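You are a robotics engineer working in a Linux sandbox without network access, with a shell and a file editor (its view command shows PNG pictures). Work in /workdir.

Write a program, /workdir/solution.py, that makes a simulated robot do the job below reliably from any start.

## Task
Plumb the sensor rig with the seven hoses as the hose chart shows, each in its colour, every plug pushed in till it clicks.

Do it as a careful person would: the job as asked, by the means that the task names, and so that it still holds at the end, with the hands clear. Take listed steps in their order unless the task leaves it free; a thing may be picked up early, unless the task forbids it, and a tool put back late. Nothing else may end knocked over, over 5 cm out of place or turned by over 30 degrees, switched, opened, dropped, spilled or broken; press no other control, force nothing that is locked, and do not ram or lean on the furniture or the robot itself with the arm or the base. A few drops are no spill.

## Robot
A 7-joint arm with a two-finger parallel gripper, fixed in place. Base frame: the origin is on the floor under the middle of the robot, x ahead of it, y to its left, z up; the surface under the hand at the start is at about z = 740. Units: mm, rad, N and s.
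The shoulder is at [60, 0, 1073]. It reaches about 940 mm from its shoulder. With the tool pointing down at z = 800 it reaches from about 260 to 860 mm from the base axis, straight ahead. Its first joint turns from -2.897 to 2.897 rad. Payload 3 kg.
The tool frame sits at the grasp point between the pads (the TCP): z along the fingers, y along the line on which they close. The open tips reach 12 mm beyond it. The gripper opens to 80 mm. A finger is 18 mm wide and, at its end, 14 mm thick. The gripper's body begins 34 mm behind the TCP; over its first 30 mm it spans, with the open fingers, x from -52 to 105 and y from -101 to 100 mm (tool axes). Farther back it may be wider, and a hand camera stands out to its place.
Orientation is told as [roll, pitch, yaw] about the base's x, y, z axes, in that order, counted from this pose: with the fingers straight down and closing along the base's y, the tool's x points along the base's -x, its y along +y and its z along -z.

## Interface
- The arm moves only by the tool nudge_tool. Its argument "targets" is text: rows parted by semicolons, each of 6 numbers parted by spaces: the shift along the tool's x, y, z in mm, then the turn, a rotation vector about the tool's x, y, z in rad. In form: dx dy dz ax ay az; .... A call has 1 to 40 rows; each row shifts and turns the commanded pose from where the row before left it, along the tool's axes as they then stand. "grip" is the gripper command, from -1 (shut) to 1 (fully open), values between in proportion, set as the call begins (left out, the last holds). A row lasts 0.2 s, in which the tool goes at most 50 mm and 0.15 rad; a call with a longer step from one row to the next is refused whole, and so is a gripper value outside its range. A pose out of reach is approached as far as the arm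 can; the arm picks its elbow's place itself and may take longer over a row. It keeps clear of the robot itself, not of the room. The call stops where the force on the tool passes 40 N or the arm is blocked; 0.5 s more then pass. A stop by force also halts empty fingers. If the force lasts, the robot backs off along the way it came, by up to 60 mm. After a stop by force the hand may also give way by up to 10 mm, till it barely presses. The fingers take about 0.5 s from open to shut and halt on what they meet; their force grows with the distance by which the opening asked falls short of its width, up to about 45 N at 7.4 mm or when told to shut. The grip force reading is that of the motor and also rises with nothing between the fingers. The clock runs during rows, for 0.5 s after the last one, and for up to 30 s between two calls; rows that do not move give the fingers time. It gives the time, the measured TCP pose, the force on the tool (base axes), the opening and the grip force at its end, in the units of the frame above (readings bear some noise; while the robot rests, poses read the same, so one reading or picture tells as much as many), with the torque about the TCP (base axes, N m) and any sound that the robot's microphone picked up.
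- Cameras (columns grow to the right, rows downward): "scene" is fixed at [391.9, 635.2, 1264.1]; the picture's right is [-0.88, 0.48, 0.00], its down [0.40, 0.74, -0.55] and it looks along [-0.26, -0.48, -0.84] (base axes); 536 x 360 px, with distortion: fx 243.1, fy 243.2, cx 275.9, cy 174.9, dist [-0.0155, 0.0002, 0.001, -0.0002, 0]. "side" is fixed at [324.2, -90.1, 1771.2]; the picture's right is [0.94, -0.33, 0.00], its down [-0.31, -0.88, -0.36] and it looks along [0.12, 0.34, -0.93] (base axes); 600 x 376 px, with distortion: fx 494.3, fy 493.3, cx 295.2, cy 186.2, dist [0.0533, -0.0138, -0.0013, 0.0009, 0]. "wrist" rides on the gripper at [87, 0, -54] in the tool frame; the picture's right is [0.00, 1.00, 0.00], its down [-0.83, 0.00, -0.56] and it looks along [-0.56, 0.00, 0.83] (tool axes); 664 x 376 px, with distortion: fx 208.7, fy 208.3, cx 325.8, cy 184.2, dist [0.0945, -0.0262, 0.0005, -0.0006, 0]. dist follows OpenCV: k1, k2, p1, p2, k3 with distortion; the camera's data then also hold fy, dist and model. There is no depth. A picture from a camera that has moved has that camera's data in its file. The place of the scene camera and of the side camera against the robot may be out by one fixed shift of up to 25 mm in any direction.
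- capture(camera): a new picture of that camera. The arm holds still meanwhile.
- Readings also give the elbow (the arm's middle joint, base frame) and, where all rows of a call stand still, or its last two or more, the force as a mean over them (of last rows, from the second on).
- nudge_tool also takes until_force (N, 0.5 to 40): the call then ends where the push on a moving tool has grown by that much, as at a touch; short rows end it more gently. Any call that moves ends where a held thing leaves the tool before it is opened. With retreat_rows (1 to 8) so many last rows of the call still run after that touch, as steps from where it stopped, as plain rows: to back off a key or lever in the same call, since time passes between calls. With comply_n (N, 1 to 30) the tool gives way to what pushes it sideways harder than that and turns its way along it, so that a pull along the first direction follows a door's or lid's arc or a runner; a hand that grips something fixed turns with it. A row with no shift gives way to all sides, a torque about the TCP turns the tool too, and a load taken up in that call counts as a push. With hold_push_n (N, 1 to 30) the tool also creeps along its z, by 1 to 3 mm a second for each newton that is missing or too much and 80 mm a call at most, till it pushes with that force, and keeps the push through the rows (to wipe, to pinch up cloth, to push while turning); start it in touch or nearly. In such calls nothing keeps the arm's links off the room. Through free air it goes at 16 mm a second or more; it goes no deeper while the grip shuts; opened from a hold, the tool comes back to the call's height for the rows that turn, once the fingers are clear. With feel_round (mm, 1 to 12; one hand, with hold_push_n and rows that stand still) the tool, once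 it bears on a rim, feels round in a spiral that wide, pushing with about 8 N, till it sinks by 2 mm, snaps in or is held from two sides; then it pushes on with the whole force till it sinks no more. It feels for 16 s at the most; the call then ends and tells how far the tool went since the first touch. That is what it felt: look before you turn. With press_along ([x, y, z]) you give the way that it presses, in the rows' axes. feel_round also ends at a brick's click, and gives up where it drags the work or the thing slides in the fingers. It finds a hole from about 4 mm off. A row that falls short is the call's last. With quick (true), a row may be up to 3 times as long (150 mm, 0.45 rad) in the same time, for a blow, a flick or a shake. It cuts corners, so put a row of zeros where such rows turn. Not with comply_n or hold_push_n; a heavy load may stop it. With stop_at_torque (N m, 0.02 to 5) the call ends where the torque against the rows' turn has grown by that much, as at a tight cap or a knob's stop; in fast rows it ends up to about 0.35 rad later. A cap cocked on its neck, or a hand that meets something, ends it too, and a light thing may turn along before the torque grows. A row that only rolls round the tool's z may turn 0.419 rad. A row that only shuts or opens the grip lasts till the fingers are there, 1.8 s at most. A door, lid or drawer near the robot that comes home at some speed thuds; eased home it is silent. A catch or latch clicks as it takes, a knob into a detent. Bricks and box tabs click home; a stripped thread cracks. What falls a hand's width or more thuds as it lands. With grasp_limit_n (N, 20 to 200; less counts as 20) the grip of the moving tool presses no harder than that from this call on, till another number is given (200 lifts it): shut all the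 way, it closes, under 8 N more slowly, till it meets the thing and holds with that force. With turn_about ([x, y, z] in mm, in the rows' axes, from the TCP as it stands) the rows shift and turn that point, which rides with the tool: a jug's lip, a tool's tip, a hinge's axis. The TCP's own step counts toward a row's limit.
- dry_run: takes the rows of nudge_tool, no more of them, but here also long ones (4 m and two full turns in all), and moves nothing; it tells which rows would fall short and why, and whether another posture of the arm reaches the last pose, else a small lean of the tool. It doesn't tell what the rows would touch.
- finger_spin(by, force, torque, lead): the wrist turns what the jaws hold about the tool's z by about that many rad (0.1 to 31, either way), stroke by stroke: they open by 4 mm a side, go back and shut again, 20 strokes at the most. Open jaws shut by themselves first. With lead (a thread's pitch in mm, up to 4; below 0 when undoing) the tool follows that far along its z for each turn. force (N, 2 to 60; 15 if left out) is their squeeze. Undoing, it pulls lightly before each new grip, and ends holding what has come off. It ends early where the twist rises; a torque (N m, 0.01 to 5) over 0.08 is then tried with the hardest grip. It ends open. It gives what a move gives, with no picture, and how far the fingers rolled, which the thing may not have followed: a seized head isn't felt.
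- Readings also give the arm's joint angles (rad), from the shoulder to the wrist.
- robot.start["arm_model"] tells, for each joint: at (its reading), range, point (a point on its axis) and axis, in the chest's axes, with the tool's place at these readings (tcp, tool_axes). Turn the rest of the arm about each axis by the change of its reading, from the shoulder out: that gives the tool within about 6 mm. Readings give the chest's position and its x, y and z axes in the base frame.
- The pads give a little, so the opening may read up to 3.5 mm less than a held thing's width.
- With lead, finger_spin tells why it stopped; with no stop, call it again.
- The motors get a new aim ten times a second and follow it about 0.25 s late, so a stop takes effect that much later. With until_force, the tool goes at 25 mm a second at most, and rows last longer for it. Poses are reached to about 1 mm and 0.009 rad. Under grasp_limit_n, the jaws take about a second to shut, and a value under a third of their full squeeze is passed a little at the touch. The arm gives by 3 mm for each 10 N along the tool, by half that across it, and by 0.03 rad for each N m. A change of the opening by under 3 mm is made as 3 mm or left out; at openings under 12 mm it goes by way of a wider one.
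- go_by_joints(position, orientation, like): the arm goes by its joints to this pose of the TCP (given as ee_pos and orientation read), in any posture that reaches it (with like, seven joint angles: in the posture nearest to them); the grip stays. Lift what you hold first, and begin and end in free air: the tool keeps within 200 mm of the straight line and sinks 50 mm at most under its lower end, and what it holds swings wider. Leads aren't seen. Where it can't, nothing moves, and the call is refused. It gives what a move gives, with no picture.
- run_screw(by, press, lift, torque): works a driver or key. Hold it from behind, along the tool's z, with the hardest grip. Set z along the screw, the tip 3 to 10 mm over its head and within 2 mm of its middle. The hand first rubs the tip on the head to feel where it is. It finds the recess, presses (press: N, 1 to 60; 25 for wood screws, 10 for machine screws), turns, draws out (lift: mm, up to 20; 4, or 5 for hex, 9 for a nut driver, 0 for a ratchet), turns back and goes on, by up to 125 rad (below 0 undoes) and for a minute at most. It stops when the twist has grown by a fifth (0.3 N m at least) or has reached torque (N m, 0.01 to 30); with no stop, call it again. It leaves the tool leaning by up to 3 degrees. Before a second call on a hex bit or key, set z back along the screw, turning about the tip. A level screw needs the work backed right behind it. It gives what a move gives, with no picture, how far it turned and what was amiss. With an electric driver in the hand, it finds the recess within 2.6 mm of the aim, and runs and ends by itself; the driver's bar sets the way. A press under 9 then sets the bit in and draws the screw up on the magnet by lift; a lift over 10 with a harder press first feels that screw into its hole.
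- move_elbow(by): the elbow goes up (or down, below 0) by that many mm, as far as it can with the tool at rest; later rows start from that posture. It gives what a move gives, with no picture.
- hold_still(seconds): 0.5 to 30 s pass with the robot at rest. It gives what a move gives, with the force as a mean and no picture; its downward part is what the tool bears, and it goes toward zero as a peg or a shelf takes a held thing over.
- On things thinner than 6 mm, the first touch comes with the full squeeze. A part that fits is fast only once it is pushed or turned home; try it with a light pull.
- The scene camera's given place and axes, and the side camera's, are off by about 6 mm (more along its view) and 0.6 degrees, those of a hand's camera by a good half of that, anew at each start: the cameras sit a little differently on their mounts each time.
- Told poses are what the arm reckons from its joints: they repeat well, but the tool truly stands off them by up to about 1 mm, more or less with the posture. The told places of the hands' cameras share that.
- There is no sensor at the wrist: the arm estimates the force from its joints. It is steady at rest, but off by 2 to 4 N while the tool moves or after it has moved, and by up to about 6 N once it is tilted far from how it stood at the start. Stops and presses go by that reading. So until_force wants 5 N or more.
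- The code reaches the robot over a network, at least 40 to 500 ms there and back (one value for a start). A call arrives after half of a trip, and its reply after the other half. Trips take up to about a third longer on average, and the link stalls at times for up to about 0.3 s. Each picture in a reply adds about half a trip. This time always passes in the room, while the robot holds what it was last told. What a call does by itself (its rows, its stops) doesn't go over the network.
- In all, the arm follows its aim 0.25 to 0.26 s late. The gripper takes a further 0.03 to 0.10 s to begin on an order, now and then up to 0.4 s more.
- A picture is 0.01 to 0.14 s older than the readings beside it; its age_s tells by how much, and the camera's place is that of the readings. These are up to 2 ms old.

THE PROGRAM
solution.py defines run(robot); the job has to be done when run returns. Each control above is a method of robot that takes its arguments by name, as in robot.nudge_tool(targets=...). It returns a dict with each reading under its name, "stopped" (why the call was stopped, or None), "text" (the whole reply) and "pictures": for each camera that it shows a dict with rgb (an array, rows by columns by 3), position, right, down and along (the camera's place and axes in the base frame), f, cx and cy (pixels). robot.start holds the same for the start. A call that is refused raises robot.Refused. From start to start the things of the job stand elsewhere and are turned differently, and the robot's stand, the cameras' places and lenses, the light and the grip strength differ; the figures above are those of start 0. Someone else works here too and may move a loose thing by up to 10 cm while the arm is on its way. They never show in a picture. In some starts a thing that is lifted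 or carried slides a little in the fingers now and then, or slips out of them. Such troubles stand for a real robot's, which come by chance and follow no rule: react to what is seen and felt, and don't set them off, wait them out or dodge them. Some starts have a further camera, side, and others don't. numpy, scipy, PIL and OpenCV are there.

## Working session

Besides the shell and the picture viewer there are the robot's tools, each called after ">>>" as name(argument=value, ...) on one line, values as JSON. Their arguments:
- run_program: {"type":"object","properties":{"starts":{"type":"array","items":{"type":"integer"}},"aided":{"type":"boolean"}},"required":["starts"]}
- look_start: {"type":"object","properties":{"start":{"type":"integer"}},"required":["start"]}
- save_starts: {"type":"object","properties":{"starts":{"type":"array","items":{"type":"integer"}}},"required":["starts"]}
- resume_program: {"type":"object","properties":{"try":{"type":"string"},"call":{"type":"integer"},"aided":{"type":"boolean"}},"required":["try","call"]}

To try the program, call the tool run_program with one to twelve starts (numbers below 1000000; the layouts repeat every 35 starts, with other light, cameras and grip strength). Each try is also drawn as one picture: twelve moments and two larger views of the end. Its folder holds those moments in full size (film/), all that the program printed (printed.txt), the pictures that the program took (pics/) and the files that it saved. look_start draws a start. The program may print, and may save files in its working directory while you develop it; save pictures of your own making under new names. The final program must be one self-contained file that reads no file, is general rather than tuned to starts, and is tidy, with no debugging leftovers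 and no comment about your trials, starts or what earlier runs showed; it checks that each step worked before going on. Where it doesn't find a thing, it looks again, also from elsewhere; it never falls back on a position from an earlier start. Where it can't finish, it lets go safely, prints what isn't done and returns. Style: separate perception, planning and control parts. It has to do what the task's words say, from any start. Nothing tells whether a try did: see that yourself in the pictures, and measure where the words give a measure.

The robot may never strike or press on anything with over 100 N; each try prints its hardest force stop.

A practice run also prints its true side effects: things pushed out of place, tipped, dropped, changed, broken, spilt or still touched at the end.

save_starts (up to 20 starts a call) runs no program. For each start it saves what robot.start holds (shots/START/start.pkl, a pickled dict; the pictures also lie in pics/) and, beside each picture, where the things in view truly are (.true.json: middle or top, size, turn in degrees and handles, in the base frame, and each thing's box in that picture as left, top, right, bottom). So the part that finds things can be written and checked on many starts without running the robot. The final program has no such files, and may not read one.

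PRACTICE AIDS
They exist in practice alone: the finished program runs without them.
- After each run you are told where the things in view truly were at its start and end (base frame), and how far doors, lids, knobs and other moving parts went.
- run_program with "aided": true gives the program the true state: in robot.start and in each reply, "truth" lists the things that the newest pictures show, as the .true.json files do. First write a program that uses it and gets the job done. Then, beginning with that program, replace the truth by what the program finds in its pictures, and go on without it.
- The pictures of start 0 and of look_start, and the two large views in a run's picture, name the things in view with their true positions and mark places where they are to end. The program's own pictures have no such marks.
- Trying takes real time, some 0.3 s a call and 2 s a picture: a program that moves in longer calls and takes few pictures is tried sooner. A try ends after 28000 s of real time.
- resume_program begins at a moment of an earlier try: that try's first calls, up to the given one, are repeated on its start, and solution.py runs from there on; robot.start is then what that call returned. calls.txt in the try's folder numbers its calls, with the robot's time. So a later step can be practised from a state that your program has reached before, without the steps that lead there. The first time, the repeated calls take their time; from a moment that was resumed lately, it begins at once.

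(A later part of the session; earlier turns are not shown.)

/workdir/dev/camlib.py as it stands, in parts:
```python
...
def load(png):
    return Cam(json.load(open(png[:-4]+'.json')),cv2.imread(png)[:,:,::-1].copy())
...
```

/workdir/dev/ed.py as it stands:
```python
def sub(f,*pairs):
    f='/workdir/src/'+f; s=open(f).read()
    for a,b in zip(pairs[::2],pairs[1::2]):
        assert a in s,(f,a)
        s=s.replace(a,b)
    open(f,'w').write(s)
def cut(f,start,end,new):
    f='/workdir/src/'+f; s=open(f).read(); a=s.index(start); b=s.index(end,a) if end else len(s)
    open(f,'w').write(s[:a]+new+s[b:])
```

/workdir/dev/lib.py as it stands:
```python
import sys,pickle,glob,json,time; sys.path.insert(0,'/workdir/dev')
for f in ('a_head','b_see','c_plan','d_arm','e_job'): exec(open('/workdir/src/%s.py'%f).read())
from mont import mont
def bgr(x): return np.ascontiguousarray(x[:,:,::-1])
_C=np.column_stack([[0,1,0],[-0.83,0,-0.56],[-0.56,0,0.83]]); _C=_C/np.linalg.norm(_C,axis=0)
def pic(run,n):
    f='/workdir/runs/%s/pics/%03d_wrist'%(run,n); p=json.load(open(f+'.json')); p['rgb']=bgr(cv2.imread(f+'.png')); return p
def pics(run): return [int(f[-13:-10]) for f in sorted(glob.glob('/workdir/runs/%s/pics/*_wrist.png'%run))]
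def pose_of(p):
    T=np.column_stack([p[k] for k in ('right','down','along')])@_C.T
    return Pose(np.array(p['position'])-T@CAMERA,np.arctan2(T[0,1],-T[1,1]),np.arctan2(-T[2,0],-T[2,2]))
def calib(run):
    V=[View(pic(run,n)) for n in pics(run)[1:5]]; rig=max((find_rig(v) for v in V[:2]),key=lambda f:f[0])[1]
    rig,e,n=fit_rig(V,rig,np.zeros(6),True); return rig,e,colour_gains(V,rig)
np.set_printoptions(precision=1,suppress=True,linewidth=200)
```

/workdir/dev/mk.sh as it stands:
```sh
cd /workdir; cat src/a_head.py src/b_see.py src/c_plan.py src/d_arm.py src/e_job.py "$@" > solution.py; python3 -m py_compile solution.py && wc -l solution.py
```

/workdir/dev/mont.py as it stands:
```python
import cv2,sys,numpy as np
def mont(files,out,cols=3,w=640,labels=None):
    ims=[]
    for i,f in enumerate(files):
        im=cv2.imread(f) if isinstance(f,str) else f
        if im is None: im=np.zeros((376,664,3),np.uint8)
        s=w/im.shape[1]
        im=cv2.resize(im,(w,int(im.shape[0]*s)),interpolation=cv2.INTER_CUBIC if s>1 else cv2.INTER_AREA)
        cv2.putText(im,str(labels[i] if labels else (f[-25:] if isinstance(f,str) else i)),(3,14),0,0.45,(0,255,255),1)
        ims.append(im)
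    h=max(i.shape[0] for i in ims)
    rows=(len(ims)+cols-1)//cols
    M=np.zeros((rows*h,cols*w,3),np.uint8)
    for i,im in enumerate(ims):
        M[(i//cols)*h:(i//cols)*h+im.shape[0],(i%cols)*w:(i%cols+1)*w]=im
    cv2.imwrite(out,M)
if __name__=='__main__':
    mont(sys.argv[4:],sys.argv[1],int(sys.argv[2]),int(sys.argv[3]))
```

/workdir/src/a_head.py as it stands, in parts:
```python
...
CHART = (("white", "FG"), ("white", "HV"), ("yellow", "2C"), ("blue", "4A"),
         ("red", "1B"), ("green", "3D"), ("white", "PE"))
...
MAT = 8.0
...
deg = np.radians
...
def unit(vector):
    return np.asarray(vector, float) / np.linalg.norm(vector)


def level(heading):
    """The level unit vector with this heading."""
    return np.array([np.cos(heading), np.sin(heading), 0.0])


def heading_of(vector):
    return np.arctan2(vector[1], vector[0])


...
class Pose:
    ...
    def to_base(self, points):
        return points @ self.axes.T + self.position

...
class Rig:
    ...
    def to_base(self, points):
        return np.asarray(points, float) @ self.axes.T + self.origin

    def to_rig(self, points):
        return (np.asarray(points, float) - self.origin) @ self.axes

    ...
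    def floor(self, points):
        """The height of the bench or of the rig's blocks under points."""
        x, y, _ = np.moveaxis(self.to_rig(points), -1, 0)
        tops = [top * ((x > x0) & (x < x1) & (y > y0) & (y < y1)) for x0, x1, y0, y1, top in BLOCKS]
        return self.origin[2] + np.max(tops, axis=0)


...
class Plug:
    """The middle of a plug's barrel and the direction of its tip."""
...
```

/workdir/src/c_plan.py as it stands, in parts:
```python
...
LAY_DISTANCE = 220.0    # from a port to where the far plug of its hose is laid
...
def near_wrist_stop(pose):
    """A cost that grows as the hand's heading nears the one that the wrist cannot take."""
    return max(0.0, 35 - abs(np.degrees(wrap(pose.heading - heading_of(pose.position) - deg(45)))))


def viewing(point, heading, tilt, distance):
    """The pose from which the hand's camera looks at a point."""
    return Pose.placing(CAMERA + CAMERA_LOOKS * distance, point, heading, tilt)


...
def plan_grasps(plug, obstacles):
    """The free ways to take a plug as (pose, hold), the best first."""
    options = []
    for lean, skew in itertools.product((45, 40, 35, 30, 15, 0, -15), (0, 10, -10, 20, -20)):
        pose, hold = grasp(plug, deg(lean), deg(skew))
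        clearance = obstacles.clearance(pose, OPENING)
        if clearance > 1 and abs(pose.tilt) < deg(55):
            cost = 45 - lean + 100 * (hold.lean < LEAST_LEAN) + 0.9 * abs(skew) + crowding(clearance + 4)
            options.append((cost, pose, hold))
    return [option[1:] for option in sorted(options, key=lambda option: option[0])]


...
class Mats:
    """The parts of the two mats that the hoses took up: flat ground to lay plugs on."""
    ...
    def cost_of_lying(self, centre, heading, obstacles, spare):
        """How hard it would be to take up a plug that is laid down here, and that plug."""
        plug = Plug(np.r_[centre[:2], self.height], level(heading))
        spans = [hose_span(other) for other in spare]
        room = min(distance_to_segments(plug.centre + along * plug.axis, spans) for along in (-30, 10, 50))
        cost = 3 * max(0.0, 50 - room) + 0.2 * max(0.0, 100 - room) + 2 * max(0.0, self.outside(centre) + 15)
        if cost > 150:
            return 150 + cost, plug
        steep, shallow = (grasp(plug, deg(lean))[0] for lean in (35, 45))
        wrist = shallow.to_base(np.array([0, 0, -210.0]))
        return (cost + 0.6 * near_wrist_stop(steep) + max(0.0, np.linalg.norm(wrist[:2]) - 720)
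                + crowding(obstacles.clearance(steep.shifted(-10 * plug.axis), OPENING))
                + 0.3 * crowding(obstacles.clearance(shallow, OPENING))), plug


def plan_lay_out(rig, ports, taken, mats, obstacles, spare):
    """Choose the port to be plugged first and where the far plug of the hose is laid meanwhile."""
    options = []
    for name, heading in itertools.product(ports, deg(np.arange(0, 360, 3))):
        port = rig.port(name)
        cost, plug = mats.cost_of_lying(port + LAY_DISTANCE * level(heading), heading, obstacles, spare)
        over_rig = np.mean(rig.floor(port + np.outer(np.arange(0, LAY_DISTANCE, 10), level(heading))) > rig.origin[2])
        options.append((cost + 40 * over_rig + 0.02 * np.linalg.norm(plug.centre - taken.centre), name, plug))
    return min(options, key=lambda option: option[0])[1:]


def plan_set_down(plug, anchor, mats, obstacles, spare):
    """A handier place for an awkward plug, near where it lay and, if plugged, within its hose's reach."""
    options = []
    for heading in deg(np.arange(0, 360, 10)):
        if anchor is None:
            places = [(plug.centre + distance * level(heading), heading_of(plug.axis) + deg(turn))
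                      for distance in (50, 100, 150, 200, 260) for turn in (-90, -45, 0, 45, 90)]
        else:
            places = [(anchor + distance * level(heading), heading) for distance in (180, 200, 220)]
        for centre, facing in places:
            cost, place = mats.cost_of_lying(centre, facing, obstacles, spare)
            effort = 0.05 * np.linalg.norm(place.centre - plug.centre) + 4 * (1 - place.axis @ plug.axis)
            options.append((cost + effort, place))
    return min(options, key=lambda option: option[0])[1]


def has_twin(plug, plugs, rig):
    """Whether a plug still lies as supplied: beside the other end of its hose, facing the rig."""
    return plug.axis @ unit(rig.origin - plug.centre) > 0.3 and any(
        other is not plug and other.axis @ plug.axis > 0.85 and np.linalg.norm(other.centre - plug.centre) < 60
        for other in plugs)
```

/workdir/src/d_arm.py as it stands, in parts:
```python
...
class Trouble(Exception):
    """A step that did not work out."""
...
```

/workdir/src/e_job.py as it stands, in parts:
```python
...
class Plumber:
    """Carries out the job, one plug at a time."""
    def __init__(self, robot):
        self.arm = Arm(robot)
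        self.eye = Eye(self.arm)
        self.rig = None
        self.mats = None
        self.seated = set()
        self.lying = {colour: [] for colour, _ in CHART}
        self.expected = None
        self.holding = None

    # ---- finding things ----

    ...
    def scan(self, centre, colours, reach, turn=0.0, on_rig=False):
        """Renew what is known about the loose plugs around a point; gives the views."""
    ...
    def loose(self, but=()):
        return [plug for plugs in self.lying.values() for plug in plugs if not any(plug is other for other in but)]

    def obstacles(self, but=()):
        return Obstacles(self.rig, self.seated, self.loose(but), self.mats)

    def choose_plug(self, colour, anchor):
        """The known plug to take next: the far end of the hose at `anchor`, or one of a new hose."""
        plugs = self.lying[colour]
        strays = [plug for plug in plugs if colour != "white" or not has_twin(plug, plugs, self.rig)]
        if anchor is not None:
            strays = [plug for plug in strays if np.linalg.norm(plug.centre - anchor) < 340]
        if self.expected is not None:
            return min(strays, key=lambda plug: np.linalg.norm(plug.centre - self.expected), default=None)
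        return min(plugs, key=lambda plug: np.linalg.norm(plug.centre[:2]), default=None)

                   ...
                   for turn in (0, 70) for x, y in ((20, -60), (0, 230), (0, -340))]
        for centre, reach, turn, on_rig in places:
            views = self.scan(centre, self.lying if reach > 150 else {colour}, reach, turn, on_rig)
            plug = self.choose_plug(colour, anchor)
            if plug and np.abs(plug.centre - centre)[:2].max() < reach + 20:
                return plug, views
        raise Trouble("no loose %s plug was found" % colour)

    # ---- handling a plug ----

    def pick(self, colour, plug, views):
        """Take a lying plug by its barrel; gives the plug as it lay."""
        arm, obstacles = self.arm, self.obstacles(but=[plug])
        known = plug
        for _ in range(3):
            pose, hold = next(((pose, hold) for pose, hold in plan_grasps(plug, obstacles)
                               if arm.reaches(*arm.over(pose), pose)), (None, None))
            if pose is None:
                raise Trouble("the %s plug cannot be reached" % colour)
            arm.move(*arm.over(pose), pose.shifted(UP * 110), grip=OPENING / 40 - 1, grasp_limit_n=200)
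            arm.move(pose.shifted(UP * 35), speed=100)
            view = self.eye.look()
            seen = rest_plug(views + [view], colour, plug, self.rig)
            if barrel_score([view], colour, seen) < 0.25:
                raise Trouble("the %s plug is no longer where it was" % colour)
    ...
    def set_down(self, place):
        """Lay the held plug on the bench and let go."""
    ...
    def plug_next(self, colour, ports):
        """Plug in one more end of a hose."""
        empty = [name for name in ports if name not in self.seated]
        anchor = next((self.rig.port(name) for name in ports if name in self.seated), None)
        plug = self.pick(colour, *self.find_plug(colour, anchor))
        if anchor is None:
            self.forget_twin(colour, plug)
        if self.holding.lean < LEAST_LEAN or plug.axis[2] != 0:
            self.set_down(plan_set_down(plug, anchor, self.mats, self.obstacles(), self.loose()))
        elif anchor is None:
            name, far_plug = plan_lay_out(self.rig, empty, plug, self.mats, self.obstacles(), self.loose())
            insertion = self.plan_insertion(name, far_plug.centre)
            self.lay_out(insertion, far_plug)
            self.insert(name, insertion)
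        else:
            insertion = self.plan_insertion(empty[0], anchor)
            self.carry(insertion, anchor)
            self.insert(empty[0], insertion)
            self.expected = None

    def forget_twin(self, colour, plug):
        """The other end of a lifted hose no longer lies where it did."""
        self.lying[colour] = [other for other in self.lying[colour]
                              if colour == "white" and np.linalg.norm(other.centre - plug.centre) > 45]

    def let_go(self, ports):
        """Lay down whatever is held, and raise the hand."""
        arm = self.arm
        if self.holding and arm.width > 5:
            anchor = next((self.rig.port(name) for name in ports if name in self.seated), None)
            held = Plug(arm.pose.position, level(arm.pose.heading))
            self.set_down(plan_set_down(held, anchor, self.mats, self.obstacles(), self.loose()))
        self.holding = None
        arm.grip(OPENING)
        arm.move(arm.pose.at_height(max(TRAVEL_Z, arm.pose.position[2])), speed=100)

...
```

```bash
cd /workdir; cat > /tmp/e1.py <<'EOF'
exec(open('/workdir/dev/ed.py').read())
cut('c_plan.py','def plan_lay_out','def plan_set_down','''def plan_lay_out(rig, ports, taken, mats, obstacles, spare):
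    """Choose the port to be plugged first and where the far plug of the hose is laid meanwhile.

    Gives (cost, port, far plug).
    """
    options = []
    for name, heading in itertools.product(ports, deg(np.arange(0, 360, 3))):
        port = rig.port(name)
        cost, plug = mats.cost_of_lying(port + LAY_DISTANCE * level(heading), heading, obstacles, spare)
        over_rig = np.mean(rig.floor(port + np.outer(np.arange(0, LAY_DISTANCE, 10), level(heading))) > rig.origin[2])
        options.append((cost + 40 * over_rig + 0.02 * np.linalg.norm(plug.centre - taken.centre), name, plug))
    return min(options, key=lambda option: option[0])


''')
sub('c_plan.py','''    """The free ways to take a plug as (pose, hold), the best first."""''','''    """The free ways to take a plug as (cost, pose, hold), the best first."""''',
'''            options.append((cost, pose, hold))
    return [option[1:] for option in sorted(options, key=lambda option: option[0])]''','''            options.append((cost + overreach(pose), pose, hold))
    return sorted(options, key=lambda option: option[0])''',
'''def viewing(''','''def overreach(pose):
    """A cost that grows as the arm has to stretch for a pose."""
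    wrist = pose.to_base(np.array([0, 0, -210.0]))
    return max(0.0, np.linalg.norm(wrist[:2]) - 720)


def viewing(''',
'''        wrist = shallow.to_base(np.array([0, 0, -210.0]))
        return (cost + 0.6 * near_wrist_stop(steep) + max(0.0, np.linalg.norm(wrist[:2]) - 720)
''','''        return (cost + 0.6 * near_wrist_stop(steep) + overreach(shallow)
''')
cut('e_job.py','    def choose_plug','    # ---- handling a plug','''    def hose_ends(self, colour, plug):
        """The known plugs of the hose that a plug belongs to."""
        return [other for other in self.lying[colour]
                if colour != "white" or np.linalg.norm(other.centre - plug.centre) < 45]

    def cost_of_starting(self, colour, plug, ports):
        """How hard it is to take a new hose by this plug and to lay out its other end."""
        grasps = plan_grasps(plug, self.obstacles(but=[plug]))
        ends = self.hose_ends(colour, plug)
        laying = plan_lay_out(self.rig, ports, plug, self.mats, self.obstacles(ends), self.loose(ends))[0]
        failures = sum(np.linalg.norm(plug.centre - place) < 15 for place in self.tried)
        return (grasps[0][0] if grasps else 500) + laying + 150 * failures + 0.03 * np.linalg.norm(plug.centre[:2])

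    def choose_plug(self, colour, ports):
        """The known plug to take next: the free end of the hose in hand, or one of a new hose."""
        plugs, anchor = self.lying[colour], self.anchor(ports)
        if self.expected is None:
            return min(plugs, key=lambda plug: self.cost_of_starting(colour, plug, ports), default=None)
        strays = [plug for plug in plugs if colour != "white" or not has_twin(plug, plugs, self.rig)]
        if anchor is not None:
            strays = [plug for plug in strays if np.linalg.norm(plug.centre - anchor) < 340]
        return min(strays, key=lambda plug: np.linalg.norm(plug.centre - self.expected), default=None)

    def find_plug(self, colour, ports):
        """Look for the next plug where it should be, then farther round; gives it with the views of it."""
        known = self.choose_plug(colour, ports) if self.expected is None else None
        first = known.centre if known else self.expected
        places = [(first, 130, 0.0, False)] if first is not None else []
        places += [(self.rig.to_base((x, y, MAT)), 200, deg(turn), abs(y + 60) < 100)
                   for turn in (0, 70) for x, y in ((20, -60), (0, 230), (0, -340))]
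        for centre, reach, turn, on_rig in places:
            views = self.scan(centre, self.lying if reach > 150 else {colour}, reach, turn, on_rig)
            plug = self.choose_plug(colour, ports)
            if plug and np.abs(plug.centre - centre)[:2].max() < reach + 20:
                return plug, views
        raise Trouble("no loose %s plug was found" % colour)

''')
sub('e_job.py','''        self.expected = None
        self.holding = None

''','''        self.tried = []
        self.expected = None
        self.holding = None

    def anchor(self, ports):
        """The place of the port that already holds one end of a hose."""
        return next((self.rig.port(name) for name in ports if name in self.seated), None)

''',
'''        known = plug
        for _ in range(3):
            pose, hold = next(((pose, hold) for pose, hold in''','''        known = plug
        self.tried.append(plug.centre)
        for _ in range(3):
            pose, hold = next(((pose, hold) for _, pose, hold in''',
'''        anchor = next((self.rig.port(name) for name in ports if name in self.seated), None)
        plug = self.pick(colour, *self.find_plug(colour, anchor))
        if anchor is None:
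            self.forget_twin(colour, plug)
''','''        anchor = self.anchor(ports)
        plug = self.pick(colour, *self.find_plug(colour, ports))
        if anchor is None:
            ends = self.hose_ends(colour, plug)
            self.lying[colour] = [other for other in self.lying[colour] if not any(other is end for end in ends)]
''',
'''            name, far_plug = plan''','''            _, name, far_plug = plan''',
'''            anchor = next((self.rig.port(name) for name in ports if name in self.seated), None)
            held = Plug(arm.pose.position, level(arm.pose.heading))
            self.set_down(plan_set_down(held, anchor,''','''            held = Plug(arm.pose.position, level(arm.pose.heading))
            self.set_down(plan_set_down(held, self.anchor(ports),''',
'''        self.expected = None
        for _ in range(5):''','''        self.expected, self.tried = None, []
        for _ in range(5):''')
cut('e_job.py','    def forget_twin','    def let_go','')
EOF
python3 /tmp/e1.py; cat > /tmp/t3.py <<'EOF'
exec(open('/workdir/dev/lib.py').read())
W=pickle.load(open('dev/worlds.pkl','rb'))
class R: start={'ee_pos':[0,0,0],'orientation':[0,0,0]}
for s in W:
    r,ly=W[s]; rig=Rig(*r); ly={c:[Plug(*p) for p in v] for c,v in ly.items()}
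    for v in ly.values():
        for p in v: p.axis=unit(p.axis*[1,1,0]); p.centre[2]=rig.origin[2]+14.5
    P=Plumber(R); P.rig=rig; P.lying=ly; P.mats=G=Mats(rig,P.loose()); seated=P.seated; out=[]
    for c,ports in CHART:
        t=time.process_time(); p=P.choose_plug(c,ports); gr=plan_grasps(p,P.obstacles([p]))
        e=P.hose_ends(c,p); ly[c]=[q for q in ly[c] if not any(q is x for x in e)]; sp=P.loose(); O=P.obstacles()
        cost,n,far=plan_lay_out(rig,ports,p,G,O,sp); seated|=set(ports)
        hd=lambda h:round(np.degrees(h-rig.yaw)%360)
        out.append('%s f%.0f g%.0f h%d c%.0f'%(n,rig.to_rig(p.centre)[0],gr[0][0],hd(heading_of(far.axis)),cost))
    print(s,' | '.join(out),'%.1f'%(time.process_time()-t))
EOF
python3 /tmp/t3.py
```

```text
5 G f59 g15 h260 c72 | H f-31 g0 h251 c10 | C f-109 g0 h287 c101 | A f35 g8 h275 c41 | 1 f-37 g0 h101 c14 | 3 f107 g0 h101 c17 | P f-122 g0 h119 c23 0.8
10 G f-83 g0 h220 c59 | H f8 g31 h235 c10 | C f-91 g0 h259 c29 | A f90 g6 h259 c29 | 1 f-20 g0 h103 c14 | 3 f162 g0 h94 c17 | P f137 g33 h118 c24 0.7
12 G f-19 g110 h241 c50 | H f-110 g58 h211 c31 | C f-80 g0 h259 c29 | A f63 g8 h244 c30 | 1 f-9 g0 h103 c14 | 3 f135 g0 h79 c16 | P f72 g163 h118 c24 0.7
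19 G f-45 g25 h241 c120 | H f-136 g0 h235 c51 | C f-200 g0 h241 c54 | A f-56 g9 h226 c70 | 1 f-128 g0 h124 c19 | 3 f17 g0 h97 c14 | P f49 g18 h121 c23 0.8
26 G f-84 g18 h223 c65 | H f-134 g0 h208 c20 | C f-65 g0 h241 c31 | A f70 g8 h235 c35 | 1 f3 g0 h100 c13 | 3 f138 g0 h82 c16 | P f3 g76 h118 c23 0.6Traceback (most recent call last):
  File "/tmp/t3.py", line 10, in <module>
    t=time.process_time(); p=P.choose_plug(c,ports); gr=plan_grasps(p,P.obstacles([p]))
                                                        ~~~~~~~~~~~^^^^^^^^^^^^^^^^^^^^
  File "<string>", line 100, in plan_grasps
  File "<string>", line 93, in grasp
AttributeError: 'NoneType' object has no attribute 'centre'
```

```bash
cd /workdir; python3 - <<'EOF'
exec(open('/workdir/dev/lib.py').read())
W=pickle.load(open('dev/worlds.pkl','rb'))
for s in W:
    r,ly=W[s]; rig=Rig(*r)
    print(s,rig.origin,round(np.degrees(rig.yaw)),{c:len(v) for c,v in ly.items()},sorted(round(rig.to_rig(p[0])[0]) for p in ly['white']), [round(np.linalg.norm(p[0][:2])) for p in ly['white']])
EOF
```

```text
5 [ 451.7 -101.2  739.8] 1 {'red': 2, 'yellow': 2, 'blue': 2, 'green': 2, 'white': 6} [-122, -84, -31, 7, 59, 70] [643, 602, 574, 536, 622, 511]
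10 [ 527.  -136.9  739.3] 2 {'red': 2, 'yellow': 2, 'blue': 2, 'green': 2, 'white': 6} [-83, -44, 8, 46, 97, 137] [760, 684, 716, 642, 612, 794]
12 [527.8 223.8 740.5] 50 {'red': 2, 'yellow': 2, 'blue': 2, 'green': 2, 'white': 6} [-110, -71, -19, 19, 72, 110] [768, 806, 741, 705, 681, 835]
19 [514.5 331.3 739.9] 41 {'red': 2, 'yellow': 2, 'blue': 2, 'green': 2, 'white': 6} [-136, -98, -45, -7, 46, 49] [746, 702, 671, 629, 600, 738]
26 [461.8 300.7 740.1] 59 {'red': 2, 'yellow': 2, 'blue': 2, 'green': 2, 'white': 5} [-134, -84, -47, 3, 40] [767, 734, 689, 657, 615]
29 [ 681.6 -102.4  740. ] -17 {'red': 2, 'yellow': 2, 'blue': 2, 'green': 2, 'white': 4} [-52, -15, 35, 71] [746, 778, 703, 672]
33 [402.3 265.6 739.4] 48 {'red': 2, 'yellow': 2, 'blue': 2, 'green': 2, 'white': 5} [-104, -66, -14, 25, 170] [640, 612, 574, 549, 737]
22 [502.2 338.9 740.2] 61 {'red': 2, 'yellow': 2, 'blue': 2, 'green': 2, 'white': 6} [-195, -158, -109, -72, -22, 14] [788, 821, 744, 712, 671, 641]
```

```bash
cd /workdir; sh dev/mk.sh src/x_log.py
```

```text
1240 solution.py
```

>>> run_program(starts=[0,5,12,19], aided=true)

```text
start 0: the program ran to its end; ended at 1170 s after 785 calls; force stops 1, the hardest at 40 N; side effects: rig hose red3 a is still touched; rig hose red3 is still touched; picture: runs/015_start0/film.png
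truly, at the start (base frame, mm): red hose middle [288.0, 388.0, 751.0]; red hose plug middle [340.0, 309.0, 754.0], turned 45.0 degrees; red hose plug middle [367.0, 336.0, 754.0], turned -135.0 degrees; white hose middle [829.0, -22.0, 751.0]; white hose plug middle [756.0, 37.0, 754.0], turned -140.0 degrees; white hose plug middle [785.0, 61.0, 754.0], turned 39.0 degrees; white hose middle [759.0, -79.0, 751.0]; white hose plug middle [686.0, -20.0, 754.0], turned -140.0 degrees; white hose plug middle [716.0, 4.0, 754.0], turned 39.0 degrees; white hose middle [690.0, -136.0, 751.0]; white hose plug middle [617.0, -77.0, 754.0], turned -140.0 degrees; white hose plug middle [646.0, -53.0, 754.0], turned 39.0 degrees; yellow hose middle [237.0, 336.0, 751.0]; yellow hose plug middle [289.0, 258.0, 754.0], turned -133.0 degrees; yellow hose plug middle [316.0, 285.0, 754.0], turned -134.0 degrees; green hose middle [390.0, 489.0, 751.0]
truly, at the end (base frame, mm): red hose middle [292.0, 324.0, 842.0]; red hose plug middle [366.0, 359.0, 859.0], turned 177.0 degrees; red hose plug middle [270.0, 389.0, 758.0], turned -19.0 degrees; white hose middle [832.0, -20.0, 751.0]; white hose plug middle [758.0, 37.0, 755.0], turned -138.0 degrees; white hose plug middle [787.0, 62.0, 755.0], turned 38.0 degrees; white hose middle [761.0, -78.0, 751.0]; white hose plug middle [687.0, -18.0, 755.0], turned -139.0 degrees; white hose plug middle [718.0, 5.0, 755.0], turned 42.0 degrees; white hose middle [554.0, 202.0, 818.0]; white hose plug middle [650.0, 162.0, 809.0], turned 115.0 degrees; white hose plug middle [451.0, 236.0, 806.0], turned 138.0 degrees; yellow hose middle [545.0, 173.0, 813.0]; yellow hose plug middle [503.0, 125.0, 796.0], turned 17.0 degrees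; yellow hose plug middle [500.0, 227.0, 807.0], turned -41.0 degrees; green hose middle [389.0, 495.0, 751.0]
white hose F-G: the white plug is no longer where it was
white hose F-G: the white plug is no longer where it was
white hose F-G: the white plug is no longer where it was
white hose F-G: a pose was out of reach
white hose F-G: the plug did not click into port G
white hose H-V: the plug did not click into port V
yellow hose 2-C: the plug did not click into port C
yellow hose 2-C: the plug did not click into port C
blue hose 4-A: the plug did not click into port A
blue hose 4-A: a pose was out of reach
blue hose 4-A: the blue plug is no longer where it was
blue hose 4-A: no place to look from is in reach
red hose 1-B: the plug did not click into port 1
red hose 1-B: the plug did not click into port 1
red hose 1-B: the plug did not click into port 1
ight(clear), pose.shifted(UP * 25), speed=120)
    ~~~~~~~~^^^^^^^^^^^^^^^^^^^^^^^^^^^^^^^^^^^^^^^^^^^^^^^^^^^^^^^^^^^^^^^^^^^^^^^^^^^^^^^^^^^^
  File "solution.py", line 809, in move
    raise Trouble(self.reading["stopped"] or "a pose was out of reach")
<run_path>.Trouble: a pose was out of reach

seated 24CHV

start 5: the program ran to its end; ended at 422 s after 424 calls; force stops 0; side effects: rig hose white2 a is still touched; picture: runs/015_start5/film.png
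truly, at the start (base frame, mm): red hose middle [439.0, 204.0, 751.0]; red hose plug middle [413.0, 114.0, 754.0], turned -5.0 degrees; red hose plug middle [451.0, 111.0, 754.0], turned 176.0 degrees; white hose middle [536.0, -476.0, 751.0]; white hose plug middle [517.0, -384.0, 754.0], turned -179.0 degrees; white hose plug middle [555.0, -384.0, 754.0], turned 0.0 degrees; white hose middle [446.0, -476.0, 751.0]; white hose plug middle [427.0, -384.0, 754.0], turned -179.0 degrees; white hose plug middle [465.0, -384.0, 754.0], turned 0.0 degrees; white hose middle [356.0, -476.0, 751.0]; white hose plug middle [337.0, -384.0, 754.0], turned -179.0 degrees; white hose plug middle [375.0, -384.0, 754.0], turned 0.0 degrees; yellow hose middle [367.0, 210.0, 751.0]; yellow hose plug middle [341.0, 120.0, 754.0], turned 177.0 degrees; yellow hose plug middle [379.0, 117.0, 754.0], turned 177.0 degrees; green hose middle [583.0, 192.0, 751.0]
truly, at the end (base frame, mm): red hose middle [439.0, 204.0, 751.0]; red hose plug middle [413.0, 114.0, 754.0], turned -5.0 degrees; red hose plug middle [451.0, 111.0, 754.0], turned 176.0 degrees; white hose middle [534.0, -476.0, 751.0]; white hose plug middle [516.0, -384.0, 755.0], turned 177.0 degrees; white hose plug middle [555.0, -384.0, 755.0], turned 0.0 degrees; white hose middle [388.0, -452.0, 806.0]; white hose plug middle [408.0, -387.0, 755.0], turned 5.0 degrees; white hose plug middle [440.0, -432.0, 757.0], turned -59.0 degrees; white hose middle [366.0, -484.0, 792.0]; white hose plug middle [327.0, -416.0, 862.0], turned 6.0 degrees; white hose plug middle [381.0, -383.0, 755.0], turned 2.0 degrees; yellow hose middle [367.0, 210.0, 751.0]; yellow hose plug middle [341.0, 120.0, 754.0], turned 177.0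 degrees; yellow hose plug middle [379.0, 117.0, 754.0], turned 177.0 degrees; green hose middle [583.0, 192.0, 751.0]
white hose F-G: the plug did not click into port G
white hose F-G: the plug did not click into port G
white hose F-G: the plug did not click into port G
white hose F-G: no place to look from is in reach
white hose F-G: the white plug is no longer where it was
white hose H-V: the white plug is no longer where it was
white hose H-V: the white plug is no longer where it was
white hose H-V: the white plug is no longer where it was
white hose H-V: the white plug is no longer where it was
white hose H-V: a pose was out of reach
ight(clear), pose.shifted(UP * 25), speed=120)
    ~~~~~~~~^^^^^^^^^^^^^^^^^^^^^^^^^^^^^^^^^^^^^^^^^^^^^^^^^^^^^^^^^^^^^^^^^^^^^^^^^^^^^^^^^^^^
  File "solution.py", line 809, in move
    raise Trouble(self.reading["stopped"] or "a pose was out of reach")
<run_path>.Trouble: a pose was out of reach

seated

start 12: the program ran to its end; ended at 88 s after 51 calls; force stops 0; side effects: rig hose white1 a is still touched; picture: runs/015_start12/film.png
truly, at the start (base frame, mm): red hose middle [337.0, 414.0, 751.0]; red hose plug middle [384.0, 332.0, 754.0], turned 42.0 degrees; red hose plug middle [412.0, 358.0, 754.0], turned -138.0 degrees; white hose middle [881.0, 38.0, 751.0]; white hose plug middle [800.0, 85.0, 754.0], turned -131.0 degrees; white hose plug middle [825.0, 113.0, 754.0], turned 48.0 degrees; white hose middle [822.0, -29.0, 751.0]; white hose plug middle [740.0, 18.0, 754.0], turned -131.0 degrees; white hose plug middle [765.0, 46.0, 754.0], turned 48.0 degrees; white hose middle [762.0, -96.0, 751.0]; white hose plug middle [680.0, -49.0, 754.0], turned -131.0 degrees; white hose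 plug middle [706.0, -21.0, 754.0], turned 48.0 degrees; yellow hose middle [283.0, 365.0, 751.0]; yellow hose plug middle [331.0, 284.0, 754.0], turned -136.0 degrees; yellow hose plug middle [359.0, 310.0, 754.0], turned -137.0 degrees; green hose middle [444.0, 510.0, 751.0]
truly, at the end (base frame, mm): red hose middle [337.0, 414.0, 751.0]; red hose plug middle [384.0, 332.0, 754.0], turned 42.0 degrees; red hose plug middle [412.0, 358.0, 754.0], turned -138.0 degrees; white hose middle [881.0, 38.0, 751.0]; white hose plug middle [800.0, 85.0, 755.0], turned -145.0 degrees; white hose plug middle [825.0, 113.0, 755.0], turned 52.0 degrees; white hose middle [712.0, -40.0, 959.0]; white hose plug middle [755.0, 5.0, 1086.0], turned -42.0 degrees; white hose plug middle [724.0, -49.0, 795.0], turned -107.0 degrees; white hose middle [762.0, -96.0, 751.0]; white hose plug middle [680.0, -49.0, 755.0], turned -144.0 degrees; white hose plug middle [706.0, -21.0, 755.0], turned 52.0 degrees; yellow hose middle [283.0, 365.0, 751.0]; yellow hose plug middle [331.0, 284.0, 754.0], turned -136.0 degrees; yellow hose plug middle [359.0, 310.0, 754.0], turned -137.0 degrees; green hose middle [444.0, 510.0, 751.0]
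white hose F-G: a pose was out of reach
ight(clear), pose.shifted(UP * 25), speed=120)
    ~~~~~~~~^^^^^^^^^^^^^^^^^^^^^^^^^^^^^^^^^^^^^^^^^^^^^^^^^^^^^^^^^^^^^^^^^^^^^^^^^^^^^^^^^^^^
  File "solution.py", line 809, in move
    raise Trouble(self.reading["stopped"] or "a pose was out of reach")
<run_path>.Trouble: a pose was out of reach

seated

start 19: the program ran to its end; ended at 151 s after 101 calls; force stops 0; side effects: rig hose white1 a is still touched; picture: runs/015_start19/film.png
truly, at the start (base frame, mm): red hose middle [232.0, 492.0, 751.0]; red hose plug middle [277.0, 409.0, 754.0], turned 40.0 degrees; red hose plug middle [306.0, 434.0, 754.0], turned -139.0 degrees; white hose middle [807.0, 100.0, 751.0]; white hose plug middle [730.0, 153.0, 754.0], turned -135.0 degrees; white hose plug middle [757.0, 180.0, 754.0], turned 44.0 degrees; white hose middle [743.0, 38.0, 751.0]; white hose plug middle [665.0, 91.0, 754.0], turned -135.0 degrees; white hose plug middle [692.0, 117.0, 754.0], turned 44.0 degrees; white hose middle [678.0, -24.0, 751.0]; white hose plug middle [600.0, 29.0, 754.0], turned -135.0 degrees; white hose plug middle [628.0, 55.0, 754.0], turned 44.0 degrees; yellow hose middle [177.0, 445.0, 751.0]; yellow hose plug middle [223.0, 363.0, 754.0], turned -138.0 degrees; yellow hose plug middle [251.0, 387.0, 754.0], turned -138.0 degrees; green hose middle [342.0, 585.0, 751.0]
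truly, at the end (base frame, mm): red hose middle [232.0, 492.0, 751.0]; red hose plug middle [277.0, 409.0, 754.0], turned 40.0 degrees; red hose plug middle [306.0, 434.0, 754.0], turned -139.0 degrees; white hose middle [807.0, 101.0, 751.0]; white hose plug middle [730.0, 154.0, 755.0], turned -136.0 degrees; white hose plug middle [757.0, 180.0, 755.0], turned 43.0 degrees; white hose middle [720.0, 47.0, 976.0]; white hose plug middle [694.0, 71.0, 1083.0], turned 134.0 degrees; white hose plug middle [731.0, 55.0, 816.0], turned -1.0 degrees; white hose middle [678.0, -25.0, 751.0]; white hose plug middle [600.0, 29.0, 755.0], turned -135.0 degrees; white hose plug middle [628.0, 55.0, 755.0], turned 43.0 degrees; yellow hose middle [177.0, 445.0, 751.0]; yellow hose plug middle [223.0, 363.0, 754.0], turned -138.0 degrees; yellow hose plug middle [251.0, 387.0, 754.0], turned -138.0 degrees; green hose middle [342.0, 585.0, 751.0]
white hose F-G: the plug did not click into port G
white hose F-G: a pose was out of reach
ight(clear), pose.shifted(UP * 25), speed=120)
    ~~~~~~~~^^^^^^^^^^^^^^^^^^^^^^^^^^^^^^^^^^^^^^^^^^^^^^^^^^^^^^^^^^^^^^^^^^^^^^^^^^^^^^^^^^^^
  File "solution.py", line 809, in move
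    raise Trouble(self.reading["stopped"] or "a pose was out of reach")
<run_path>.Trouble: a pose was out of reach

seated
```

```bash
cd /workdir; grep -v "pic \|dry no" runs/015_start0/log.txt | cut -c1-200 | head -90
```

```text
  19.9 loose_plugs  -> [Plug([  1.  158.2  14.5] h270 r-0 s0.91) Plug([-37.1 158.2  14.5] h270 r-0 s0.88)]
  19.9 loose_plugs  -> [Plug([-109.   158.8   14.5] h270 r-0 s0.86) Plug([-71.  158.5  14.5] h270 r-0 s0.85)]
  19.9 loose_plugs  -> [Plug([ 35.  157.8  14.5] h270 r-0 s0.82) Plug([ 73.2 157.8  14.5] h270 r-0 s0.82)]
  19.9 loose_plugs  -> [Plug([107.4 157.5  14.5] h270 r-0 s0.79) Plug([145.5 157.5  14.5] h272 r-0 s0.83)]
  42.1 loose_plugs  -> [Plug([  62.9 -330.9   14.5] h83 r0 s1.00) Plug([ 101.3 -334.7   14.5] h83 r0 s1.00) Plug([  10.9 -326.3   14.5] h86 r0 s1.00) Plug([ -27.4 -322.1   14.5] h86 r0 s0.93) Plug([ -
  42.1 plan_lay_out  -> [21.73 G Plug([  95.  -355.8   14.5] h267 r0 s0.00)]
  42.1 plan_lay_out  -> [21.36 G Plug([  95.  -355.8   14.5] h267 r0 s0.00)]
  42.1 plan_lay_out  -> [33.83 G Plug([  -3.3 -326.2   14.5] h240 r0 s0.00)]
  42.1 plan_lay_out  -> [34.04 G Plug([  -3.3 -326.2   14.5] h240 r0 s0.00)]
  42.1 plan_lay_out  -> [158.23 G Plug([ -56.6 -282.6   14.5] h222 r0 s0.00)]
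  42.1 plan_lay_out  -> [158.76 G Plug([ -56.6 -282.6   14.5] h222 r0 s0.00)]
  52.0 loose_plugs  -> [Plug([  62.5 -331.1   14.5] h82 r0 s1.00) Plug([  10.4 -325.9   14.5] h83 r0 s1.00) Plug([ -79.7 -316.6   14.5] h84 r0 s0.81) Plug([ -27.8 -322.1   14.5] h83 r0 s0.94) Plug([ 1
  52.0 plan_lay_out  -> [21.70 G Plug([  95.  -355.8   14.5] h267 r0 s0.00)]
  52.0 plan_lay_out  -> [33.81 G Plug([  -3.3 -326.2   14.5] h240 r0 s0.00)]
  52.0 plan_lay_out  -> [157.75 G Plug([ -56.6 -282.6   14.5] h222 r0 s0.00)]
  52.0 plan_lay_out  -> [34.03 G Plug([  -3.3 -326.2   14.5] h240 r0 s0.00)]
  52.0 plan_lay_out  -> [21.32 G Plug([  95.  -355.8   14.5] h267 r0 s0.00)]
  52.0 plan_lay_out  -> [158.29 G Plug([ -56.6 -282.6   14.5] h222 r0 s0.00)]
  60.1 pick TROUBLE the white plug is no longer where it was
  63.1 plan_lay_out  -> [21.70 G Plug([  95.  -355.8   14.5] h267 r0 s0.00)]
  63.1 plan_lay_out  -> [33.81 G Plug([  -3.3 -326.2   14.5] h240 r0 s0.00)]
  63.1 plan_lay_out  -> [157.75 G Plug([ -56.6 -282.6   14.5] h222 r0 s0.00)]
  63.1 plan_lay_out  -> [34.03 G Plug([  -3.3 -326.2   14.5] h240 r0 s0.00)]
  63.1 plan_lay_out  -> [21.32 G Plug([  95.  -355.8   14.5] h267 r0 s0.00)]
  63.1 plan_lay_out  -> [158.29 G Plug([ -56.6 -282.6   14.5] h222 r0 s0.00)]
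  69.9 loose_plugs  -> [Plug([ 100.3 -335.1   14.5] h82 r0 s0.95) Plug([   9.9 -326.    14.5] h83 r0 s0.93) Plug([  61.9 -331.4   14.5] h84 r0 s1.00) Plug([ -28.2 -322.2   14.5] h84 r0 s0.84) Plug([ -
  69.9 plan_lay_out  -> [21.22 G Plug([  95.  -355.8   14.5] h267 r0 s0.00)]
  69.9 plan_lay_out  -> [34.02 G Plug([  -3.3 -326.2   14.5] h240 r0 s0.00)]
  69.9 plan_lay_out  -> [21.62 G Plug([  95.  -355.8   14.5] h267 r0 s0.00)]
  69.9 plan_lay_out  -> [34.26 G Plug([  -3.3 -326.2   14.5] h240 r0 s0.00)]
  69.9 plan_lay_out  -> [157.68 G Plug([ -56.6 -282.6   14.5] h222 r0 s0.00)]
  76.9 pick TROUBLE the white plug is no longer where it was
  79.9 plan_lay_out  -> [21.22 G Plug([  95.  -355.8   14.5] h267 r0 s0.00)]
  79.9 plan_lay_out  -> [34.02 G Plug([  -3.3 -326.2   14.5] h240 r0 s0.00)]
  79.9 plan_lay_out  -> [21.62 G Plug([  95.  -355.8   14.5] h267 r0 s0.00)]
  79.9 plan_lay_out  -> [34.26 G Plug([  -3.3 -326.2   14.5] h240 r0 s0.00)]
  79.9 plan_lay_out  -> [157.68 G Plug([ -56.6 -282.6   14.5] h222 r0 s0.00)]
  85.2 loose_plugs  -> [Plug([ -80.1 -316.6   14.5] h83 r0 s0.98) Plug([  61.4 -331.3   14.5] h83 r0 s0.96) Plug([   9.6 -326.    14.5] h84 r0 s0.76) Plug([  99.5 -335.2   14.5] h84 r0 s1.00) Plug([-1
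  85.2 plan_lay_out  -> [158.88 G Plug([ -56.6 -282.6   14.5] h222 r0 s0.00)]
  85.2 plan_lay_out  -> [21.52 G Plug([  95.  -355.8   14.5] h267 r0 s0.00)]
  85.2 plan_lay_out  -> [34.08 G Plug([  -3.3 -326.2   14.5] h240 r0 s0.00)]
  85.2 plan_lay_out  -> [21.11 G Plug([  95.  -355.8   14.5] h267 r0 s0.00)]
  85.2 plan_lay_out  -> [159.48 G Plug([ -56.6 -282.6   14.5] h222 r0 s0.00)]
  85.2 plan_lay_out  -> [34.33 G Plug([  -3.3 -326.2   14.5] h240 r0 s0.00)]
  92.1 pick TROUBLE the white plug is no longer where it was
  95.4 plan_lay_out  -> [158.88 G Plug([ -56.6 -282.6   14.5] h222 r0 s0.00)]
  95.4 plan_lay_out  -> [21.52 G Plug([  95.  -355.8   14.5] h267 r0 s0.00)]
  95.4 plan_lay_out  -> [34.08 G Plug([  -3.3 -326.2   14.5] h240 r0 s0.00)]
  95.4 plan_lay_out  -> [21.11 G Plug([  95.  -355.8   14.5] h267 r0 s0.00)]
  95.4 plan_lay_out  -> [159.48 G Plug([ -56.6 -282.6   14.5] h222 r0 s0.00)]
  95.4 plan_lay_out  -> [34.33 G Plug([  -3.3 -326.2   14.5] h240 r0 s0.00)]
 100.5 loose_plugs  -> [Plug([  99.8 -335.5   14.5] h83 r0 s1.00) Plug([  61.8 -331.6   14.5] h83 r0 s0.94) Plug([   9.7 -326.2   14.5] h84 r0 s0.82) Plug([ -28.5 -322.3   14.5] h83 r0 s0.66)]
 100.5 plan_lay_out  -> [21.15 G Plug([  95.  -355.8   14.5] h267 r0 s0.00)]
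 100.5 plan_lay_out  -> [21.56 G Plug([  95.  -355.8   14.5] h267 r0 s0.00)]
 100.5 plan_lay_out  -> [33.97 G Plug([  -3.3 -326.2   14.5] h240 r0 s0.00)]
 100.5 plan_lay_out  -> [34.22 G Plug([  -3.3 -326.2   14.5] h240 r0 s0.00)]
 100.5 plan_lay_out  -> [157.40 G Plug([ -56.6 -282.6   14.5] h222 r0 s0.00)]
 100.5 plan_lay_out  -> [158.00 G Plug([ -56.6 -282.6   14.5] h222 r0 s0.00)]
 109.1 pick TROUBLE a pose was out of reach
 111.8 plan_lay_out  -> [21.15 G Plug([  95.  -355.8   14.5] h267 r0 s0.00)]
 111.8 plan_lay_out  -> [21.56 G Plug([  95.  -355.8   14.5] h267 r0 s0.00)]
 111.8 plan_lay_out  -> [33.97 G Plug([  -3.3 -326.2   14.5] h240 r0 s0.00)]
 111.8 plan_lay_out  -> [34.22 G Plug([  -3.3 -326.2   14.5] h240 r0 s0.00)]
 111.8 plan_lay_out  -> [157.40 G Plug([ -56.6 -282.6   14.5] h222 r0 s0.00)]
 111.8 plan_lay_out  -> [158.00 G Plug([ -56.6 -282.6   14.5] h222 r0 s0.00)]
 117.2 loose_plugs  -> [Plug([ -27.7 -322.2   14.5] h82 r0 s1.00) Plug([ -79.9 -316.9   14.5] h84 r0 s1.00) Plug([-118.  -313.1   14.5] h82 r0 s0.91) Plug([  10.8 -326.1   14.5] h83 r0 s0.81) Plug([  
 117.2 plan_lay_out  -> [34.03 G Plug([  -3.3 -326.2   14.5] h240 r0 s0.00)]
 117.2 plan_lay_out  -> [156.87 G Plug([ -56.6 -282.6   14.5] h222 r0 s0.00)]
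 117.2 plan_lay_out  -> [157.42 G Plug([ -56.6 -282.6   14.5] h222 r0 s0.00)]
 117.2 plan_lay_out  -> [33.82 G Plug([  -3.3 -326.2   14.5] h240 r0 s0.00)]
 117.2 plan_lay_out  -> [21.78 G Plug([  95.  -355.8   14.5] h267 r0 s0.00)]
 117.2 plan_lay_out  -> [21.39 G Plug([  95.  -355.8   14.5] h267 r0 s0.00)]
 128.9      #94 Pose([-118.9 -318.7   25.1] h85 t-35) F [-0.9, 0.0, -0.2] 26.9  stopped in row 6: the force on the tool changed by as much as was asked; the commanded pose now lies on the row's line, 
 130.6 pick  -> Plug([-118.4 -313.9   14.5] h85 r0 s0.80)
 130.6 plan_lay_out  -> [157.43 G Plug([ -56.6 -282.6   14.5] h222 r0 s0.00)]
 130.6 plan_insertion  -> Ins(Pose([ 110.4 -140.2   86.5] h125 t30))
 142.1 lay_out  -> None
 142.1 rig moved [ 1.  -1.1 -0. ] -0.02
 144.1 held slide 2.6 y -0.5 score 0.55 Hold([-2.3  0.  10. ] 35)
 145.0      #105 rim [-0.3 -0.   4.6] home [-16.1  -0.   11.6] true [-11.4  -1.5  22.5] hand [ 1.4  1.  12.9] tilt 26 F [-0.8  2.  -0.1] 11.3  
 147.1      #106 rim [-0.  -0.1  0.9] home [-15.9  -0.1   7.9] true [-11.4  -1.5  19.5] hand [ 0.8  0.9 12.4] tilt 26 F [-1.2  1.5  0. ] 11.3  stopped in r
 148.3      #107 rim [ 0.2 -0.1  0.9] home [-15.7  -0.1   7.9] true [-11.4  -1.5  19.5] hand [ 0.8  1.  12.5] tilt 26 F [0.2 3.1 0.4] 11.8  
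 151.3      #108 rim [15.8 -0.2  0.4] home [-0.  -0.2  7.4] true [ 4.9 -1.7 18.5] hand [ 1.6  1.  12.6] tilt 29 F [ 0.   2.  -0.3] 12.0  
 152.1      #109 rim [15.9 -0.2  0.4] home [ 0.1 -0.2  7.4] true [ 4.9 -1.7 18.5] hand [ 1.5  1.  12.7] tilt 29 F [ 0.1  2.1 -0.1] 11.5  
 153.7      #110 rim [16.2 -0.2 -5.1] home [ 0.4 -0.2  1.9] true [ 5.9 -1.5 13.5] hand [ 1.8  0.9 11.9] tilt 29 F [0.2 4.1 4.1] 11.5  
 154.8      #111 rim [16.2 -0.2 -5.1] home [ 0.4 -0.2  1.9] true [ 5.9 -1.5 13.5] hand [ 1.9  0.9 11.9] tilt 29 F [ 1.   5.4 10.2] 11.5  
 156.0      #112 rim [15.  -0.4 -5.9] home [-0.8 -0.4  1.1] true [ 4.9 -1.7 13.5] hand [ 1.8  0.9 11.1] tilt 32 F [-0.5  5.2 15.7] 11.5  
 157.2      #113 rim [14.6  0.  -6.7] home [-1.3  0.   0.3] true [ 4.9 -1.7 13.5] hand [ 1.7  1.3 10.2] tilt 35 F [-1.2  5.3 19.1] 11.5  
 158.3      #114 rim [13.4 -0.5 -7.4] home [-2.4 -0.5 -0.4] true [ 3.9 -1.9 13.5] hand [1.1 1.  9.5] tilt 38 F [-2.2  5.8 20.4] 11.3  
 159.5      #115 rim [14.2 -1.8 -7.7] home [-1.7 -1.8 -0.7] true [ 4.1 -2.8 13.5] hand [0.8 0.6 9.5] tilt 36 F [-1.6  7.1 23.2] 11.3  
```

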